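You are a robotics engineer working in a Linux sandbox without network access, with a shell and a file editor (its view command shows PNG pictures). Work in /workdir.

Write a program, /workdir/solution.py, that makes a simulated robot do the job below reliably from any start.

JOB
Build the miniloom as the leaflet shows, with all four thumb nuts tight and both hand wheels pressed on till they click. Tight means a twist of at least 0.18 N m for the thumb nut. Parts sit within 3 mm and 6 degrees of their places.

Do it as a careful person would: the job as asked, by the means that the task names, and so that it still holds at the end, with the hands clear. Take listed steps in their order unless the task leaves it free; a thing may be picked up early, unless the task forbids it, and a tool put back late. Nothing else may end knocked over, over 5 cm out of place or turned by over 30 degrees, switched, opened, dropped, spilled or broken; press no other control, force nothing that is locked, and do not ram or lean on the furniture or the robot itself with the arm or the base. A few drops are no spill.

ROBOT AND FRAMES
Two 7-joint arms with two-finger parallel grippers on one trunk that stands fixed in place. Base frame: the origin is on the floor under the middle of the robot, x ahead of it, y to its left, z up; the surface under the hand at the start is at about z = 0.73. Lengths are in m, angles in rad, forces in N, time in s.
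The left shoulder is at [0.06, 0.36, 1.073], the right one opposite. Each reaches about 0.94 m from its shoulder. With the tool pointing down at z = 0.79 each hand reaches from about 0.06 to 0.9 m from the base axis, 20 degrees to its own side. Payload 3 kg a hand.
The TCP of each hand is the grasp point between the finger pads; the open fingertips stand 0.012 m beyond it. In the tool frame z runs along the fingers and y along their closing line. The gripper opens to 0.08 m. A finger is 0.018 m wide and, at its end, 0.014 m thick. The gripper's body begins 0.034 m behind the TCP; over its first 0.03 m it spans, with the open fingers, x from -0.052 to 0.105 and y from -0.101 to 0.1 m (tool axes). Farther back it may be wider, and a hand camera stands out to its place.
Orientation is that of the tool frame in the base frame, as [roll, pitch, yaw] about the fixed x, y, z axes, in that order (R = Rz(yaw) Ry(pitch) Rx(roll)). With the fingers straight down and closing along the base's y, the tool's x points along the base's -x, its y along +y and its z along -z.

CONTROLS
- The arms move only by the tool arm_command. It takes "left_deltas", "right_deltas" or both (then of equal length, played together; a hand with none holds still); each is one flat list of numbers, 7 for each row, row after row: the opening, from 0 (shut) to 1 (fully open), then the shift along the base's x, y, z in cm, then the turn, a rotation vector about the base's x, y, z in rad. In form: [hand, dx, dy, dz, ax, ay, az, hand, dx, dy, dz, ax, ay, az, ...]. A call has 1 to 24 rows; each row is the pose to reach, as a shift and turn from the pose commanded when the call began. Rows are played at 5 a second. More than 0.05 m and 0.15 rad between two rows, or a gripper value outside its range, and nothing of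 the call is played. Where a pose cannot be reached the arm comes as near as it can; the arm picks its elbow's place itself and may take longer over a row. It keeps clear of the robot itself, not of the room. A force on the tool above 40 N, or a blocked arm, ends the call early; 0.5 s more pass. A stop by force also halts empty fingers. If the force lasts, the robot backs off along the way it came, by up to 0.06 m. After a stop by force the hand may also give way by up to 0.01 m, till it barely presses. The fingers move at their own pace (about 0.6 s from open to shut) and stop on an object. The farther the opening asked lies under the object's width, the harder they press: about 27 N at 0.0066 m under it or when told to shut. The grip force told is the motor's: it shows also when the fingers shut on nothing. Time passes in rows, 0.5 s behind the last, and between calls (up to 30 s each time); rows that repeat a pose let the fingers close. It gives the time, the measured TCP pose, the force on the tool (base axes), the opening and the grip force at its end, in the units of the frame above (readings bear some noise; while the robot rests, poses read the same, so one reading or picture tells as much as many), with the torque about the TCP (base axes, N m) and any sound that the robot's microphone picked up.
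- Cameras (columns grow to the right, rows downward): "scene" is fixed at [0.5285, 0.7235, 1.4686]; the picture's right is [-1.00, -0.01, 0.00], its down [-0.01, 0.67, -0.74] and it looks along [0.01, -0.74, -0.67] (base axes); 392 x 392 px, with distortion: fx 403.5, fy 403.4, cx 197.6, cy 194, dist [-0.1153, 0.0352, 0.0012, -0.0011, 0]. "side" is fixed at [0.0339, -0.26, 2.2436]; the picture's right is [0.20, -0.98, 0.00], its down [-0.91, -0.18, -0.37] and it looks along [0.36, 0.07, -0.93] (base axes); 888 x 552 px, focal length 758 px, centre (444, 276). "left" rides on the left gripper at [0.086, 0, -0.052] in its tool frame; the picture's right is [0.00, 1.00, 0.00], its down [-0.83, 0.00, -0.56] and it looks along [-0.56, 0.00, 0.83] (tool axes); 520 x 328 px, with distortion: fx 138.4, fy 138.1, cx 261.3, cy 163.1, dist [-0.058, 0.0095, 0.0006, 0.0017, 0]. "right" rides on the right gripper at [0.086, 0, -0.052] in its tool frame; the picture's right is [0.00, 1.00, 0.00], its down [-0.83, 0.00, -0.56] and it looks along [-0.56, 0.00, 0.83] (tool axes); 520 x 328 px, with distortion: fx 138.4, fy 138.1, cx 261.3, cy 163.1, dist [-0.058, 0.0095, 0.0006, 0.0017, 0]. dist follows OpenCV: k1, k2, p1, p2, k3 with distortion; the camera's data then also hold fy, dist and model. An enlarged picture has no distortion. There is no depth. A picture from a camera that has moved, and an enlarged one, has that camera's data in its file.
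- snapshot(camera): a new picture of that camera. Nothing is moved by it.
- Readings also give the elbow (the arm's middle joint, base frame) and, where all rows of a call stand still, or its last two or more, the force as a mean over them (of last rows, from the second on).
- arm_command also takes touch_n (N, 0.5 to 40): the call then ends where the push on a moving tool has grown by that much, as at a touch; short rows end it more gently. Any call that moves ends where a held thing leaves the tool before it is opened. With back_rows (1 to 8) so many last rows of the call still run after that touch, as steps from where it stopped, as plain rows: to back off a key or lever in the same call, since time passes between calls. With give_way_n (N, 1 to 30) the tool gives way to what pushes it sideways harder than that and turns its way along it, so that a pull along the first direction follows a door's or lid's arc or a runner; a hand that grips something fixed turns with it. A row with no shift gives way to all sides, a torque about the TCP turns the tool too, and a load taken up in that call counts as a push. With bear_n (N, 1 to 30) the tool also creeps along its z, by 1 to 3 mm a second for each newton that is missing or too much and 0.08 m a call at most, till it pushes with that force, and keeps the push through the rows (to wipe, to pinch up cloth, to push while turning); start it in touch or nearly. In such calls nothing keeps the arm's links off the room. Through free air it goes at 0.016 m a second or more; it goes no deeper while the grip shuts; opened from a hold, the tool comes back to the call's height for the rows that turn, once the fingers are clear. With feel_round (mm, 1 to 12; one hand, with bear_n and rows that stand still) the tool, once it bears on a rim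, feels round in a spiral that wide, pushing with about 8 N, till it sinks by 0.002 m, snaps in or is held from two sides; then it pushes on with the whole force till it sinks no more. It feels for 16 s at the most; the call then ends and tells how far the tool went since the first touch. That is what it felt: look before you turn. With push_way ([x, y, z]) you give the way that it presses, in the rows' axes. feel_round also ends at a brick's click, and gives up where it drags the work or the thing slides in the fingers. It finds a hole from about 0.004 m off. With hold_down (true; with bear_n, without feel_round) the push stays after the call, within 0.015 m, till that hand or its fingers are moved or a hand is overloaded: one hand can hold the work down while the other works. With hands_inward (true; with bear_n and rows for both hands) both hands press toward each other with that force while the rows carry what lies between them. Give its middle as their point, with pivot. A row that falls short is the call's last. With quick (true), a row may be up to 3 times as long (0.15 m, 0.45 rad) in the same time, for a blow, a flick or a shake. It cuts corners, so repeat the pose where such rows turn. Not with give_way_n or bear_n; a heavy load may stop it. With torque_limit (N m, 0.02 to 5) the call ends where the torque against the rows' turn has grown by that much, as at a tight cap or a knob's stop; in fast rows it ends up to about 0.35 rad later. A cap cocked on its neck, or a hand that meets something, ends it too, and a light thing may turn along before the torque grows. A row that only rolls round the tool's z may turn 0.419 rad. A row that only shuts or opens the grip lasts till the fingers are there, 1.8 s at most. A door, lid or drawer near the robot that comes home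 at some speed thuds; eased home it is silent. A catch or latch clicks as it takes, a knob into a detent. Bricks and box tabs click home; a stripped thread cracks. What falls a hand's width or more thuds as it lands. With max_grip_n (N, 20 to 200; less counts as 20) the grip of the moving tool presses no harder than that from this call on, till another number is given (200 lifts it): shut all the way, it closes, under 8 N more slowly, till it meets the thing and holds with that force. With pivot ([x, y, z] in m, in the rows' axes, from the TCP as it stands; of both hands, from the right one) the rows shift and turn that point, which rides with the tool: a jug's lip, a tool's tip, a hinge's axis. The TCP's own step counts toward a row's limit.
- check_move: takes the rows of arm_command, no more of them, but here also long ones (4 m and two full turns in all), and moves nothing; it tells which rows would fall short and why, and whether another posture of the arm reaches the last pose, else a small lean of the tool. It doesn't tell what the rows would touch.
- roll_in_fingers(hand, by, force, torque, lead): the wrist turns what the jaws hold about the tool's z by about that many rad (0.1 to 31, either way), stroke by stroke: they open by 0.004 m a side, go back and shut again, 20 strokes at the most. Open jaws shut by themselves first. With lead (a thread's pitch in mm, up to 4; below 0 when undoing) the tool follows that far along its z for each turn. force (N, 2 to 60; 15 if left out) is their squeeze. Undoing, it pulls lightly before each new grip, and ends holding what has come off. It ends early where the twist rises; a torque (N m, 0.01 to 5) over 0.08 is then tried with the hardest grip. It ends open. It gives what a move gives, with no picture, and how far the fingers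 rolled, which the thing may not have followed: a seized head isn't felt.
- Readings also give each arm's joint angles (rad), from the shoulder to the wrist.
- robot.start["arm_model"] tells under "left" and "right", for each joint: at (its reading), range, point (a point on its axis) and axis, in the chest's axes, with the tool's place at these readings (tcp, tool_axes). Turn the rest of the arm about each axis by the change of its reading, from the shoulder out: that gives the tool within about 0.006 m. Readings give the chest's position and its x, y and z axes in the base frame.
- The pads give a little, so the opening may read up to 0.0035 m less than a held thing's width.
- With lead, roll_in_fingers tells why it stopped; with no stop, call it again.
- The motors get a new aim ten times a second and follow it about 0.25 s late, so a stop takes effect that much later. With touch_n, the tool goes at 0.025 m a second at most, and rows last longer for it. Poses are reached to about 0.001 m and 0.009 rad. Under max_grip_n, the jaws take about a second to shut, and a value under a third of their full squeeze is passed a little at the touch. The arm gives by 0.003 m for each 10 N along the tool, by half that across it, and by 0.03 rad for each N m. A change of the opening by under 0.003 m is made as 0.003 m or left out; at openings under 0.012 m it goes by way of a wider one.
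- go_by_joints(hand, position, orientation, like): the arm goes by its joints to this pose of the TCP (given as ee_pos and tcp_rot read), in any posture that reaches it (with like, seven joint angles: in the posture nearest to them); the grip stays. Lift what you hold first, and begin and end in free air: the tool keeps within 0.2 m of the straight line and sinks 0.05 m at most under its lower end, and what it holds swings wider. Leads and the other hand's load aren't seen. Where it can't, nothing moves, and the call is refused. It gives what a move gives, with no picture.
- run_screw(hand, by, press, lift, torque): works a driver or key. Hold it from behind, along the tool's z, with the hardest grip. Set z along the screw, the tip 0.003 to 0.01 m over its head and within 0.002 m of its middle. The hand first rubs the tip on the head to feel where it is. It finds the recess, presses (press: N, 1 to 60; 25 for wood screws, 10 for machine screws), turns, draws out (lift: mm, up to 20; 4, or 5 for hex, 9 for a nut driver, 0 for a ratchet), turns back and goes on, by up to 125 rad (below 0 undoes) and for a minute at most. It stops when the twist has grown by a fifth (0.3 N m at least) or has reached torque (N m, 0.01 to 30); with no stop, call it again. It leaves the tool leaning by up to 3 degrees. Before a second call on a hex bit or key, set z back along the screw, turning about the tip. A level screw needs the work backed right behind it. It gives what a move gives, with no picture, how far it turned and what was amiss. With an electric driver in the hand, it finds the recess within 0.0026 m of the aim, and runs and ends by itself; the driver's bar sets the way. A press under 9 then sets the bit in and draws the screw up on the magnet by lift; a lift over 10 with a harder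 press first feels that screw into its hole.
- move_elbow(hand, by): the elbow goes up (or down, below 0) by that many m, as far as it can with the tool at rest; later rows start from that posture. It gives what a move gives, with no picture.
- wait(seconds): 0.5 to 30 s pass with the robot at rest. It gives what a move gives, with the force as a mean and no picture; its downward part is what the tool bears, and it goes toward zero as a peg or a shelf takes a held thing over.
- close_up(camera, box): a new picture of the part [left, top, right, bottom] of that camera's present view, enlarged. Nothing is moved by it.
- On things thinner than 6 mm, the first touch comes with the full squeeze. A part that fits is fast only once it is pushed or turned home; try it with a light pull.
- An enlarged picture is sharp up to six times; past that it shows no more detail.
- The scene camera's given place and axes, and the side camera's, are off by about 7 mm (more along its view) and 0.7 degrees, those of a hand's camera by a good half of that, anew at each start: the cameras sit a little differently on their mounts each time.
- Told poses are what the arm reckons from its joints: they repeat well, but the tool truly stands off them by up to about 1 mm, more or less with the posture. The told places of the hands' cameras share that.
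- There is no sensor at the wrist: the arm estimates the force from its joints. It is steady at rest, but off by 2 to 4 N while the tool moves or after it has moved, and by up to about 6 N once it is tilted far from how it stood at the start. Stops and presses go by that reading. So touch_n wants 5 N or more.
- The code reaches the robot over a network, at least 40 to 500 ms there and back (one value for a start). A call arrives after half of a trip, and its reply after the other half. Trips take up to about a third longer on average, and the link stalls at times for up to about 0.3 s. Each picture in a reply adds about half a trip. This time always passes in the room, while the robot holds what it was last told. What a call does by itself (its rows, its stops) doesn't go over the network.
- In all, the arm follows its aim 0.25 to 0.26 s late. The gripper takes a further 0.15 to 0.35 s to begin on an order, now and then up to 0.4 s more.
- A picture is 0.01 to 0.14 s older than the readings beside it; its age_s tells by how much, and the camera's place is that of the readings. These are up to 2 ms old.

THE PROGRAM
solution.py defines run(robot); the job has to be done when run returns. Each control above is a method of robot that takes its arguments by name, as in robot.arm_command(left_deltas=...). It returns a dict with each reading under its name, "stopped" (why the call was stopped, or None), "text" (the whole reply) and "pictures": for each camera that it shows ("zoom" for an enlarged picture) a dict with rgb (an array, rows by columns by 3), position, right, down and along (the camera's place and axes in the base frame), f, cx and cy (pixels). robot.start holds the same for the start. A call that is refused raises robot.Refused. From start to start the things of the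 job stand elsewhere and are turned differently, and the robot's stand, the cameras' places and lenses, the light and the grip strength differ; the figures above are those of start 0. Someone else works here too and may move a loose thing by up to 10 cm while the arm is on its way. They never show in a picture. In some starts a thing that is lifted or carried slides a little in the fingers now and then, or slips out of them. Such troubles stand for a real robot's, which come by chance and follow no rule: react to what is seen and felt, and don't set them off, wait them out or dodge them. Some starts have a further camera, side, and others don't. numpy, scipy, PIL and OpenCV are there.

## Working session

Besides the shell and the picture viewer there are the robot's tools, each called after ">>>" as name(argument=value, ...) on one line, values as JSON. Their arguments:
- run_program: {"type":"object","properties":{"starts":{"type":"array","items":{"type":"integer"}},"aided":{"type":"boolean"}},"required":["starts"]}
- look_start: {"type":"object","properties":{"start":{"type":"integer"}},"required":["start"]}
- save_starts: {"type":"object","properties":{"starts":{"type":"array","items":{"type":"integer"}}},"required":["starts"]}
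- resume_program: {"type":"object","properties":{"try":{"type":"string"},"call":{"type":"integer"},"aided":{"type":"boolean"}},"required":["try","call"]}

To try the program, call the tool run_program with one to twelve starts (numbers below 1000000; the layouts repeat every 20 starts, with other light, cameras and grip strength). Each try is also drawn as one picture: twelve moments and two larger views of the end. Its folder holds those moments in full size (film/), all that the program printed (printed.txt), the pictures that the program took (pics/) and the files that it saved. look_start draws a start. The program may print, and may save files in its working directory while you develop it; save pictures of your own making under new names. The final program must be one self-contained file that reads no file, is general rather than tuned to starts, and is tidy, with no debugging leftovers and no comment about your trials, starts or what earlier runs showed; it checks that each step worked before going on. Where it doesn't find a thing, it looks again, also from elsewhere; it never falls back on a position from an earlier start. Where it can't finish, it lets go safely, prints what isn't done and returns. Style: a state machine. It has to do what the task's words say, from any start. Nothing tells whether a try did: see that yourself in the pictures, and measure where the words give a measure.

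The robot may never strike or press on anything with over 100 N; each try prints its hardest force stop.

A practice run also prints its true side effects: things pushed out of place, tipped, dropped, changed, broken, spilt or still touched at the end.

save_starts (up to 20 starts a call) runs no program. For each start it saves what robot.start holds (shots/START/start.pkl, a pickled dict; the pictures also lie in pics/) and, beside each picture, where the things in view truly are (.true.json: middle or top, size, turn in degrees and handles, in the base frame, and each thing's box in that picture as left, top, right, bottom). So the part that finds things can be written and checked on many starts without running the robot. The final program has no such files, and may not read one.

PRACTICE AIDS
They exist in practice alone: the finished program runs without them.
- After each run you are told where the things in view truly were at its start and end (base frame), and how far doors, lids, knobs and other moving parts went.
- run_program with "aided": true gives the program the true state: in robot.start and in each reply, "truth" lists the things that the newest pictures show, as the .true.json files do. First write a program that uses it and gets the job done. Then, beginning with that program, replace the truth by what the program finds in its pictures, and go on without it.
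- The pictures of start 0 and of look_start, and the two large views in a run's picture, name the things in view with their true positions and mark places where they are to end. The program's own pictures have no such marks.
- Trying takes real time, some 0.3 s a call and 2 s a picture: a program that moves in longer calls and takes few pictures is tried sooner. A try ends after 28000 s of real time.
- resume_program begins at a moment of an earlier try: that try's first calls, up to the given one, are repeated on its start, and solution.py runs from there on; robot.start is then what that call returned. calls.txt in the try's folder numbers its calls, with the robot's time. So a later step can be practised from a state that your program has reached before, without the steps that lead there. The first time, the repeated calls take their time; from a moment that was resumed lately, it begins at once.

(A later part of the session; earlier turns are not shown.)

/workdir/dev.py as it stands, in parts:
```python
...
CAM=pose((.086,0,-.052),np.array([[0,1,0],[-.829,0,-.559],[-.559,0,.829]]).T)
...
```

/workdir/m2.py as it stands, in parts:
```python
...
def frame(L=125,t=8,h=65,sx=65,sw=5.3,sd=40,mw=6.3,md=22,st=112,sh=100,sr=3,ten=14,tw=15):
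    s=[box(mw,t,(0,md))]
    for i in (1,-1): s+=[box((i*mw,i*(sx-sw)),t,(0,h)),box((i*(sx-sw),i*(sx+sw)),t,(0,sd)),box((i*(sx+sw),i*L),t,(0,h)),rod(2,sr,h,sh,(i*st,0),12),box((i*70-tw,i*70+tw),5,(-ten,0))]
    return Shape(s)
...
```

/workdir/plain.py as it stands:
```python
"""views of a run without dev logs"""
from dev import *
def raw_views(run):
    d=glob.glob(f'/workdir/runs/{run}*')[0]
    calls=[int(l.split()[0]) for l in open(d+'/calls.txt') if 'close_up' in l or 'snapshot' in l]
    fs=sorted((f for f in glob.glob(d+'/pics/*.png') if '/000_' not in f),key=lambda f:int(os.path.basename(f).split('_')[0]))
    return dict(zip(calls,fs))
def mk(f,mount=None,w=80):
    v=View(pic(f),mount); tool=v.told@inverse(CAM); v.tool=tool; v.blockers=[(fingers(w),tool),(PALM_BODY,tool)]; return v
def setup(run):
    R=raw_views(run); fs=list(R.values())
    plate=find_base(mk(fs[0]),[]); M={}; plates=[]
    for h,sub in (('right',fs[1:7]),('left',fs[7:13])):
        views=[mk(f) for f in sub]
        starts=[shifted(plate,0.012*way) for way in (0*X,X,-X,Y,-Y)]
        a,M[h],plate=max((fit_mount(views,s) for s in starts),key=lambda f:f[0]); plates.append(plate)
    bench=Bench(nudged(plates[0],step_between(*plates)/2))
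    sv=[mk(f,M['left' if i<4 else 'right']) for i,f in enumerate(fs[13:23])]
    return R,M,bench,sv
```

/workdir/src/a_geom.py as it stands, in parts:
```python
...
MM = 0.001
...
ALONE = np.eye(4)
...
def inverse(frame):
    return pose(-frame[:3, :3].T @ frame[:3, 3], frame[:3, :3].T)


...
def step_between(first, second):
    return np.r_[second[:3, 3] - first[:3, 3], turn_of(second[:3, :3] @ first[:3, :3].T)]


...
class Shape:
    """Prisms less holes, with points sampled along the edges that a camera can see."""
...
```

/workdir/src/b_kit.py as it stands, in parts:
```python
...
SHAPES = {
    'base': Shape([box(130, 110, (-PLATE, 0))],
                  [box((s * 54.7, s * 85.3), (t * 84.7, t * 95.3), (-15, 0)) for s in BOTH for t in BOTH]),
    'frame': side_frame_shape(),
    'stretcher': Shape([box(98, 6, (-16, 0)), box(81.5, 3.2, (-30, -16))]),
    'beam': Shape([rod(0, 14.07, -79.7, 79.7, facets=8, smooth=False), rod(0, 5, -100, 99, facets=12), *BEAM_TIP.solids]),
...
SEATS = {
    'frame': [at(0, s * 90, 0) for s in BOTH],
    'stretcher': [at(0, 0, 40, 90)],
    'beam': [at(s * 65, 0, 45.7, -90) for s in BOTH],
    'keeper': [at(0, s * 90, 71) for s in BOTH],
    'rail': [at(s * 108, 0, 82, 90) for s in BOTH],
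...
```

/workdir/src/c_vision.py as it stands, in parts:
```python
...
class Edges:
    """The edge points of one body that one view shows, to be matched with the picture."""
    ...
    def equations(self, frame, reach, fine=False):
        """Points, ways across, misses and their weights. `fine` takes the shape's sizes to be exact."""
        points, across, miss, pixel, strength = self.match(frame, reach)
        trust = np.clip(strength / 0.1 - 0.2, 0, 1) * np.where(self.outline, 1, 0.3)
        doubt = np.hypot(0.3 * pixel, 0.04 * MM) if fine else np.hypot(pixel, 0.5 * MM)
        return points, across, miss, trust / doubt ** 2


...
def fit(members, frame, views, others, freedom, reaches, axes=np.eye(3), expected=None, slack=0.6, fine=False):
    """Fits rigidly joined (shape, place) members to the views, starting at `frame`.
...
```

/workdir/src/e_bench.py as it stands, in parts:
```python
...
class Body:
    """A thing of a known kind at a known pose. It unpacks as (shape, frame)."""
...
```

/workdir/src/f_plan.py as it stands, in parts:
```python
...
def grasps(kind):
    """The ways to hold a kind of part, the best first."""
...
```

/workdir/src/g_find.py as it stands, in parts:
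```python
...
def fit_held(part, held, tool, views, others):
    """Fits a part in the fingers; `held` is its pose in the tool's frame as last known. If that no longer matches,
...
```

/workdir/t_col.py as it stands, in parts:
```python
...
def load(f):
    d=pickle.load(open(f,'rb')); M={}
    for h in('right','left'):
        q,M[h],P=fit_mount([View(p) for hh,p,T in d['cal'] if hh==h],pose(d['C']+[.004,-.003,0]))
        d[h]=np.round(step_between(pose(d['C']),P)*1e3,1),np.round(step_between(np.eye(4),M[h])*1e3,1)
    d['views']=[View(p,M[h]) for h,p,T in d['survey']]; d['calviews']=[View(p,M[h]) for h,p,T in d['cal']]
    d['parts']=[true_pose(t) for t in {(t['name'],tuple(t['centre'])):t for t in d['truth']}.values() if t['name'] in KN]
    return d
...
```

```bash
cd /workdir && for b in 034 036 043 045 046 047 050 053; do echo $b $(ls runs/${b}_start*/pics/*.png 2>/dev/null | wc -l); done; df -h /workdir | tail -1; cat > /tmp/he.py <<'E'
from plain import *
import pickle
D=pickle.load(open('/tmp/hd.pkl','rb'))
g=[g for g in grasps('heddle') if abs(inverse(g.tool)[0,3]*1e3+25)<1 and abs(g.tool[2,0])<.01][0]; H0=inverse(g.tool)
full=SHAPES['heddle']; bar=Shape(full.solids[:1])
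class P: kind='heddle'
for run,M,O,pics in D:
    if not pics: continue
    others=[Body(k,O@s) for k in SEATS if k!='heddle' for s in SEATS[k]]
    s=f'{run[:3]}_{run[9:]} y{(CAM@M)[1,3]*1e3:+.1f}'
    for sh in (full,bar):
        P.shape=sh; s+=' ||'
        for c,f,z in pics[:3]:
            v=mk(f,M,7); F=fit_held(P,H0,v.tool,[v],others); d=step_between(H0,F.frame)*1e3
            s+=' (%.0f %.0f|%.0f %.0f)'%(d[0],d[2],d[3],d[4])
    print(s.replace('-0 ','0 ').replace('-0|','0|').replace('-0)','0)'),flush=True)
E
timeout 570 python3 /tmp/he.py
```

```text
034 0
036 0
043 0
045 0
046 0
047 1903
050 1823
053 1997
/dev/vda        252G  6.8G   75G   9% /
047_441 y+1.9 || (0 0|0 4) (0 0|0 4) (0 0|0 4) || (0 0|0 4) (0 0|0 4) (0 0|0 4)
047_442 y-4.4 || (3 -3|10 19) (3 -3|-1 16) (3 -2|0 8) || (3 -2|-13 17) (3 -2|-11 19) (3 -2|-2 12)
047_443 y+3.0 || (0 0|0 4) (0 0|0 4) (0 0|0 3) || (0 0|0 4) (0 0|0 4) (0 0|0 3)
047_444 y+0.9 || (0 0|0 2) (0 0|0 2) (0 0|0 2) || (0 0|0 2) (0 0|0 2) (0 0|0 2)
047_445 y+0.8 || (0 0|0 5) (0 0|0 5) (0 0|0 5) || (0 0|0 5) (0 0|0 5) (0 0|0 5)
047_448 y-1.6 || (-1 0|0 2) (0 0|0 2) (-1 0|0 1) || (-1 0|0 2) (0 0|0 2) (-1 0|0 1)
047_449 y+2.0 || (0 0|0 3) (0 0|0 2) (0 0|0 3) || (0 0|0 3) (0 0|0 2) (0 0|0 3)
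047_450 y+0.3 || (5 5|0 -40) (4 11|-1 46) (4 11|-5 148) || (5 5|0 -40) (4 11|-1 46) (4 11|-5 148)
047_451 y+5.0 || (1 0|-3 70) (0 1|7 63) (0 0|-4 49) || (1 0|19 64) (0 2|0 66) (0 8|-4 94)
047_457 y+1.0 || (0 0|0 4) (0 0|0 4) (0 0|0 4) || (0 0|0 4) (0 0|0 4) (0 0|0 4)
050_460 y+1.8 || (-1 0|0 4) (-1 0|0 4) (-1 0|0 4) || (-1 0|0 4) (-1 0|0 4) (-1 0|0 4)
050_463 y+1.8 || (0 0|0 3) (0 0|0 2) (0 0|0 1) || (0 0|0 3) (0 0|0 2) (0 0|0 1)
050_467 y+1.1 || (0 0|0 2) (0 0|0 2) (0 0|0 2) || (0 0|0 2) (0 0|0 2) (0 0|0 2)
050_470 y-0.2 || (1 0|0 1) (1 0|0 2) (1 0|0 2) || (1 0|0 1) (1 0|0 2) (1 0|0 2)
050_471 y-1.4 || (-1 0|0 1) (-1 0|0 2) (-1 0|0 1) || (-1 0|0 1) (-1 0|0 2) (-1 0|0 1)
050_472 y+0.2 || (0 0|0 2) (0 0|0 2) (0 0|0 2) || (0 0|0 2) (0 0|0 2) (0 0|0 2)
050_474 y+0.8 || (-1 2|0 53) (-1 2|0 53) (-1 2|-2 50) || (-1 2|0 53) (-1 2|0 53) (-1 2|-2 50)
050_475 y-2.2 || (0 0|0 0) (0 0|0 1) (0 0|0 -3) || (0 0|0 0) (0 0|0 1) (0 0|0 -3)
050_476 y-1.2 || (0 0|0 1) (0 0|0 1) (0 0|0 1) || (0 0|0 1) (0 0|0 1) (0 0|0 1)
050_477 y+2.6 || (0 0|0 4) (0 0|0 4) (0 0|0 4) || (0 0|0 4) (0 0|0 4) (0 0|0 4)
050_478 y+4.9 || (0 0|0 5) (0 0|-1 4) (-1 4|-13 32) || (0 0|0 5) (0 0|0 3) (0 4|-2 36)
050_479 y-2.2 || (1 0|0 2) (1 0|0 2) (1 -2|-9 -29) || (1 0|0 2) (1 0|0 2) (1 -2|-9 -29)
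053_480 y-2.3 || (-1 0|0 4) (-1 0|0 4) (-1 0|0 5) || (-1 0|0 4) (-1 0|0 4) (-1 0|0 5)
053_481 y+2.3 || (1 0|0 6) (1 0|0 6) (1 0|0 6) || (1 0|0 6) (1 0|0 6) (1 0|0 6)
053_482 y+1.6 || (0 0|0 2) (0 0|0 3) (0 0|0 3) || (0 0|0 2) (0 0|0 3) (0 0|0 3)
053_483 y+1.9 || (0 0|0 3) (0 0|0 3) (0 0|0 3) || (0 0|0 3) (0 0|0 3) (0 0|0 3)
053_484 y+0.5 || (0 0|0 2) (0 0|0 3) (0 0|0 4) || (0 0|0 2) (0 0|0 3) (0 0|0 4)
053_485 y-4.8 || (0 -4|-5 13) (0 -3|-3 20) (0 -4|-4 4) || (0 -3|1 13) (0 -3|3 18) (0 -3|-1 7)
053_486 y-0.4 || (0 0|0 2) (0 0|0 1) (0 0|0 1) || (0 0|0 2) (0 0|0 1) (0 0|0 1)
053_487 y-5.9 || (2 -5|-15 -14) (2 -8|-14 -14) (2 -5|-7 -18) || (1 0|0 2) (2 -6|3 -13) (2 -6|1 -20)
053_488 y-3.0 || (0 1|-1 44) (0 0|-1 34) (0 0|-4 36) || (0 1|-1 44) (0 0|-1 34) (0 0|-4 36)
053_489 y+2.2 || (0 0|0 4) (0 0|0 4) (0 0|0 4) || (0 0|0 4) (0 0|0 4) (0 0|0 4)
053_491 y-4.2 || (1 0|4 4) (1 0|3 6) (1 0|4 6) || (1 0|1 4) (1 0|1 5) (1 0|1 5)
```

```bash
cd /workdir; cat > /tmp/hf.py <<'E'
from plain import *
import pickle
D=pickle.load(open('/tmp/hd.pkl','rb'))
g=[g for g in grasps('heddle') if abs(inverse(g.tool)[0,3]*1e3+25)<1 and abs(g.tool[2,0])<.01][0]; H0=inverse(g.tool)
sh=SHAPES['heddle']
for run,M,O,pics in D:
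    if not pics or int(run[9:]) not in (442,450,451,474,478,479,485,487,488,491,475,471,477): continue
    others=[Body(k,O@s) for k in SEATS if k!='heddle' for s in SEATS[k]]
    print(f'{run[:3]}_{run[9:]} y{(CAM@M)[1,3]*1e3:+.1f}')
    V=[mk(f,M,7) for c,f,z in pics[:3]]
    for name,fr,n in (('now',(3,.7,3,.3,4,.4),4),('A',(3,1,1,1,4,.6),4),('B',(3,1,.5,1,4,.6),4),('C',(3,1,.01,1,4,.6),4)):
        s='    '+name
        for v in V:
            k=fit([(sh,H0)],v.tool,[v],others,(1.5,.7,1,.3,1,.4),(2.5,2,1.5,1,1),v.tool[:3,:3]); b=k
            for _ in range(n): b=fit([(sh,H0)],b.frame,[v],others,fr,(1.5,1,1,.7,.7),v.tool[:3,:3],fine=True)
            d=step_between(ALONE,inverse(v.tool)@b.frame)*1e3
            e=Edges(v,sh,b.frame@H0,others); P,A,miss,w=e.equations(b.frame@H0,.7*MM,True); r=(np.minimum(miss**2*w,4)).sum()/(w>0).sum()
            s+='  (%.1f %.1f %.1f|%.0f %.0f) %.2f'%(d[0],d[1],d[2],d[3],d[4],r)
        print(s,flush=True)
E
timeout 570 python3 /tmp/hf.py
```

```text
047_442 y-4.4
    now  (3.4 -0.5 -2.4|12 17) 1.63  (3.5 -0.7 -3.1|-1 16) 1.71  (3.5 -0.6 -2.8|-1 8) 1.03
    A  (3.4 -0.5 -2.3|13 18) 1.60  (3.4 -0.6 -2.3|-1 13) 1.39  (3.5 -0.6 -2.7|-1 8) 1.03
    B  (3.4 -0.4 -1.8|14 21) 1.53  (3.4 -0.5 -1.9|3 20) 1.46  (3.4 -0.4 -1.7|4 14) 1.15
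    C  (3.3 -0.2 -0.3|18 27) 1.55  (3.3 -0.3 -0.3|25 16) 1.39  (3.3 -0.2 -0.4|11 23) 1.45
047_450 y+0.3
    now  (4.0 -0.1 9.9|-1 45) 0.51  (4.1 -0.0 9.9|-1 46) 0.34  (3.9 0.1 6.8|-5 148) 1.20
    A  (5.2 -0.5 2.8|-2 -77) 1.14  (4.1 -0.0 9.6|-2 42) 0.44  (3.9 0.0 6.8|-5 148) 1.20
    B  (1.3 -0.6 0.8|-3 -104) 1.22  (2.6 -0.3 2.5|-30 -67) 1.66  (3.9 -0.4 3.3|3 103) 1.60
    C  (0.5 -0.6 0.2|-2 -112) 1.23  (0.3 -0.5 0.3|-8 -117) 1.43  (3.4 -0.8 -0.1|10 59) 1.59
047_451 y+5.0
    now  (0.9 1.1 -2.1|-3 70) 0.79  (0.6 0.8 -0.4|7 63) 1.39  (0.4 -0.1 3.0|18 96) 1.19
    A  (0.9 1.1 -2.1|-3 70) 0.79  (0.6 0.8 -0.4|7 63) 1.39  (0.4 -0.1 2.7|18 93) 1.29
    B  (0.9 1.0 -1.9|-4 73) 0.80  (0.6 0.8 -0.3|7 64) 1.37  (0.5 0.5 0.7|-8 55) 1.34
    C  (0.8 0.8 -0.3|-9 87) 0.77  (0.6 0.7 -0.1|6 65) 1.41  (0.6 0.6 0.1|-7 55) 1.42
050_471 y-1.4
    now  (-0.6 -0.2 -0.9|-4 0) 0.42  (-0.6 -0.2 -1.1|-3 -0) 0.32  (-0.5 -0.1 -1.5|-5 -13) 0.19
    A  (-0.7 -0.2 -0.9|-7 1) 0.40  (-0.6 -0.2 -1.1|-4 0) 0.32  (-0.5 -0.1 -1.5|-7 -12) 0.18
    B  (-0.7 -0.2 -0.7|-7 4) 0.40  (-0.6 -0.2 -0.9|-4 3) 0.33  (-0.6 -0.1 -1.2|-8 -7) 0.18
    C  (-0.8 -0.1 -0.2|-7 13) 0.42  (-0.7 -0.2 -0.2|-5 12) 0.38  (-0.7 -0.0 -0.2|-9 4) 0.32
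050_474 y+0.8
    now  (-1.0 -0.1 1.1|-0 53) 0.36  (-1.0 -0.1 1.1|-0 53) 0.31  (-0.9 -0.1 1.1|-2 50) 0.13
    A  (-1.0 -0.1 1.2|-1 54) 0.35  (-1.0 -0.1 1.0|-0 52) 0.31  (-0.9 -0.1 1.0|-3 50) 0.13
    B  (-1.0 -0.1 1.1|-0 53) 0.34  (-0.9 -0.1 0.7|-1 46) 0.35  (-0.9 -0.0 0.8|-3 45) 0.13
    C  (-0.9 -0.1 -0.2|-0 37) 0.64  (-0.8 -0.1 -0.2|-1 30) 0.58  (-0.8 0.0 -0.2|-5 28) 0.36
050_475 y-2.2
    now  (0.0 0.4 0.0|3 -1) 0.16  (0.0 0.3 0.1|3 1) 0.15  (0.1 0.3 -0.3|-4 -16) 0.15
    A  (0.0 0.4 0.0|4 -2) 0.16  (0.0 0.3 0.1|5 1) 0.15  (0.1 0.4 -0.2|-6 -15) 0.14
    B  (0.0 0.4 0.0|4 -2) 0.16  (0.0 0.3 0.0|5 1) 0.15  (0.1 0.4 -0.2|-6 -15) 0.15
    C  (0.0 0.4 -0.0|4 -2) 0.16  (0.0 0.3 -0.0|5 1) 0.15  (0.1 0.4 0.0|-6 -11) 0.15
050_477 y+2.6
    now  (-0.1 -0.0 -0.2|-5 18) 0.11  (-0.1 -0.0 0.3|-6 26) 0.13  (-0.1 -0.1 -0.3|-1 20) 0.17
    A  (-0.1 -0.0 -0.3|-8 17) 0.10  (-0.1 -0.0 0.2|-8 25) 0.13  (-0.1 -0.1 -0.3|-1 20) 0.17
    B  (-0.1 -0.0 -0.2|-8 17) 0.10  (-0.1 -0.0 0.2|-8 24) 0.13  (-0.1 -0.1 -0.3|-1 20) 0.17
    C  (-0.1 -0.0 -0.1|-7 18) 0.10  (-0.1 0.0 -0.1|-9 20) 0.13  (-0.1 -0.1 -0.2|-1 21) 0.17
050_478 y+4.9
    now  (0.4 0.7 -2.7|13 2) 1.04  (0.3 0.5 -1.6|4 5) 1.40  (-0.4 -0.7 3.3|-13 32) 1.38
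    A  (0.4 0.7 -2.6|13 2) 1.05  (0.3 0.5 -1.5|4 6) 1.39  (-0.4 -0.6 3.2|-13 30) 1.37
    B  (0.3 0.5 -1.7|10 8) 1.07  (0.2 0.4 -0.9|1 13) 1.42  (-0.2 -0.3 1.5|-6 18) 1.50
    C  (0.0 0.2 -0.1|5 20) 1.20  (0.1 0.2 -0.1|-1 15) 1.49  (-0.0 0.0 0.0|0 6) 1.75
050_479 y-2.2
    now  (0.6 0.5 -0.5|6 2) 0.16  (0.6 0.5 -0.5|3 1) 0.19  (0.7 0.5 -0.9|-9 -29) 0.30
    A  (0.6 0.5 -0.5|8 1) 0.15  (0.6 0.5 -0.5|4 1) 0.18  (0.7 0.5 -0.8|-15 -28) 0.29
    B  (0.6 0.5 -0.5|8 2) 0.15  (0.6 0.5 -0.5|4 1) 0.24  (0.7 0.5 -0.8|-15 -27) 0.29
    C  (0.5 0.5 -0.2|7 5) 0.16  (0.5 0.5 -0.1|4 5) 0.15  (0.6 0.6 -0.0|-16 -19) 0.38
053_485 y-4.8
    now  (0.4 -0.6 -4.0|-5 13) 0.51  (0.5 -0.5 -3.9|-3 20) 0.27  (0.5 -0.6 -3.9|-4 4) 0.93
    A  (0.4 -0.6 -3.9|-4 14) 0.51  (0.5 -0.5 -3.9|-3 20) 0.27  (0.4 -0.5 -3.5|-3 6) 0.91
    B  (0.3 -0.4 -2.9|-2 23) 0.55  (0.4 -0.4 -3.1|-2 27) 0.33  (0.2 -0.2 -1.6|3 17) 0.96
    C  (0.0 -0.1 -0.3|3 42) 1.08  (0.1 -0.1 -0.4|3 52) 1.07  (0.0 0.0 -0.2|6 22) 1.12
053_487 y-5.9
    now  (1.7 -1.1 -4.7|-15 -14) 1.52  (2.3 -1.5 -7.7|-14 -14) 1.07  (1.7 -0.9 -4.6|-7 -18) 1.46
    A  (1.6 -1.0 -4.1|-13 -11) 1.44  (2.2 -1.4 -7.4|-13 -11) 1.05  (1.4 -0.4 -2.0|-1 -7) 1.16
    B  (1.3 -0.5 -1.4|-4 3) 1.48  (1.6 -0.7 -2.9|-2 14) 1.36  (1.2 -0.2 -0.8|2 0) 1.16
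    C  (1.1 -0.2 -0.0|-1 14) 1.48  (1.2 -0.2 -0.1|4 19) 1.31  (1.1 -0.1 -0.1|4 4) 1.16
053_488 y-3.0
    now  (0.2 -0.2 -0.3|-1 44) 0.24  (0.3 -0.2 -0.9|-1 34) 0.26  (0.3 -0.2 -1.0|-4 36) 0.22
    A  (0.2 -0.2 -0.3|-2 45) 0.24  (0.3 -0.2 -0.9|-1 34) 0.25  (0.3 -0.2 -1.0|-5 37) 0.21
    B  (0.2 -0.2 -0.3|-2 45) 0.25  (0.3 -0.2 -0.8|-1 36) 0.24  (0.3 -0.2 -0.9|-5 38) 0.20
    C  (0.2 -0.2 -0.2|-2 45) 0.25  (0.3 -0.1 -0.3|-3 44) 0.27  (0.2 -0.1 -0.3|-6 45) 0.23
053_491 y-4.2
    now  (1.1 -0.4 -1.5|6 1) 0.13  (1.1 -0.3 -1.3|10 9) 0.65  (1.2 -0.6 -2.2|5 -7) 0.39
    A  (1.1 -0.4 -1.5|6 1) 0.13  (1.1 -0.3 -1.3|10 10) 0.65  (1.2 -0.6 -2.3|5 -6) 0.57
    B  (1.1 -0.4 -1.3|6 3) 0.13  (1.1 -0.3 -1.2|10 11) 0.64  (1.1 -0.6 -2.0|6 -3) 0.39
    C  (1.0 -0.3 -0.4|8 12) 0.23  (1.0 -0.2 -0.4|12 19) 0.71  (1.0 -0.3 -0.5|10 12) 0.61
```

```bash
cd /workdir && cmp solution.py /tmp/solution_053.py && echo same && diff -r src /tmp/src_053 && echo srcsame; wc -l solution.py src/*; ls
```

```text
same
srcsame
  2311 solution.py
   184 src/a_geom.py
   110 src/b_kit.py
   201 src/c_vision.py
   158 src/d_arm.py
   134 src/e_bench.py
   470 src/f_plan.py
   357 src/g_find.py
   697 src/h_build.py
  4622 total
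__pycache__
build.sh
cm.py
dev.py
ed.py
f.sh
ins.py
lay.py
lg.sh
lib0.py
lint.py
m2.py
meas.py
mont.py
mounts0.pkl
par.sh
pics
plain.py
res.sh
runs
shots
solution.py
src
start0
t_cal.py
t_col.py
t_det.py
t_drop.py
t_fall.py
t_fall2.py
t_find.py
t_flat.py
t_plan.py
t_reg.py
t_surv.py
t_why.py
tp.sh
tr.py
x_a0.py
x_calt.py
x_dev.py
x_drop.py
x_survey.py
x_t.py
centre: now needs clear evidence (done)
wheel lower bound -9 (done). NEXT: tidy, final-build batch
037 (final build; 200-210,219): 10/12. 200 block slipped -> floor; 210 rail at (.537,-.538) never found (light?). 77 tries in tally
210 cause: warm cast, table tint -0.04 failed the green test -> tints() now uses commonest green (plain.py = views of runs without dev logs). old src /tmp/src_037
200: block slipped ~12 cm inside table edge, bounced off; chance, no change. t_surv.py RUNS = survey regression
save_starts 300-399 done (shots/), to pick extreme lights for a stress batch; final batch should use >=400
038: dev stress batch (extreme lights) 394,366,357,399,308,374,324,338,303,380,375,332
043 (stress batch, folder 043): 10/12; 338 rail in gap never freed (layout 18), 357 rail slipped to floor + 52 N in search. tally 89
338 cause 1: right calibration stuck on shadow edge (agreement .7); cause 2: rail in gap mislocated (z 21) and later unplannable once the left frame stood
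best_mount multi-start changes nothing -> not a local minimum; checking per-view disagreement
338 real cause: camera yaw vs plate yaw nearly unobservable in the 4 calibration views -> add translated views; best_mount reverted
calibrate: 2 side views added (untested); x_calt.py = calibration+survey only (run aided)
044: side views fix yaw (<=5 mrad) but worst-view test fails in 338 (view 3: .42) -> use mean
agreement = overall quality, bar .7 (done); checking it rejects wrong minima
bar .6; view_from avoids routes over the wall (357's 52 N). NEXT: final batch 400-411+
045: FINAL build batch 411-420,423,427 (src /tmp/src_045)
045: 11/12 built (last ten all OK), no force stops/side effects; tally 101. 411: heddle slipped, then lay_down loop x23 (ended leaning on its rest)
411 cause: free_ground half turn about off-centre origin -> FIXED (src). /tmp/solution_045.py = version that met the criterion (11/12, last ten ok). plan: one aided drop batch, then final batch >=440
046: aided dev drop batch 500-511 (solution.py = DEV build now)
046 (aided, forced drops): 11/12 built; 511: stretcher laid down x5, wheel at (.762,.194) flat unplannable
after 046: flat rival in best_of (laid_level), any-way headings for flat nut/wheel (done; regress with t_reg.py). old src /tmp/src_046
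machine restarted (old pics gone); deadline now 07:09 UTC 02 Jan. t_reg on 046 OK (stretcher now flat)
fish_out prefers spots that lead on (done); t_flat.py RUN tests flat wheels
```

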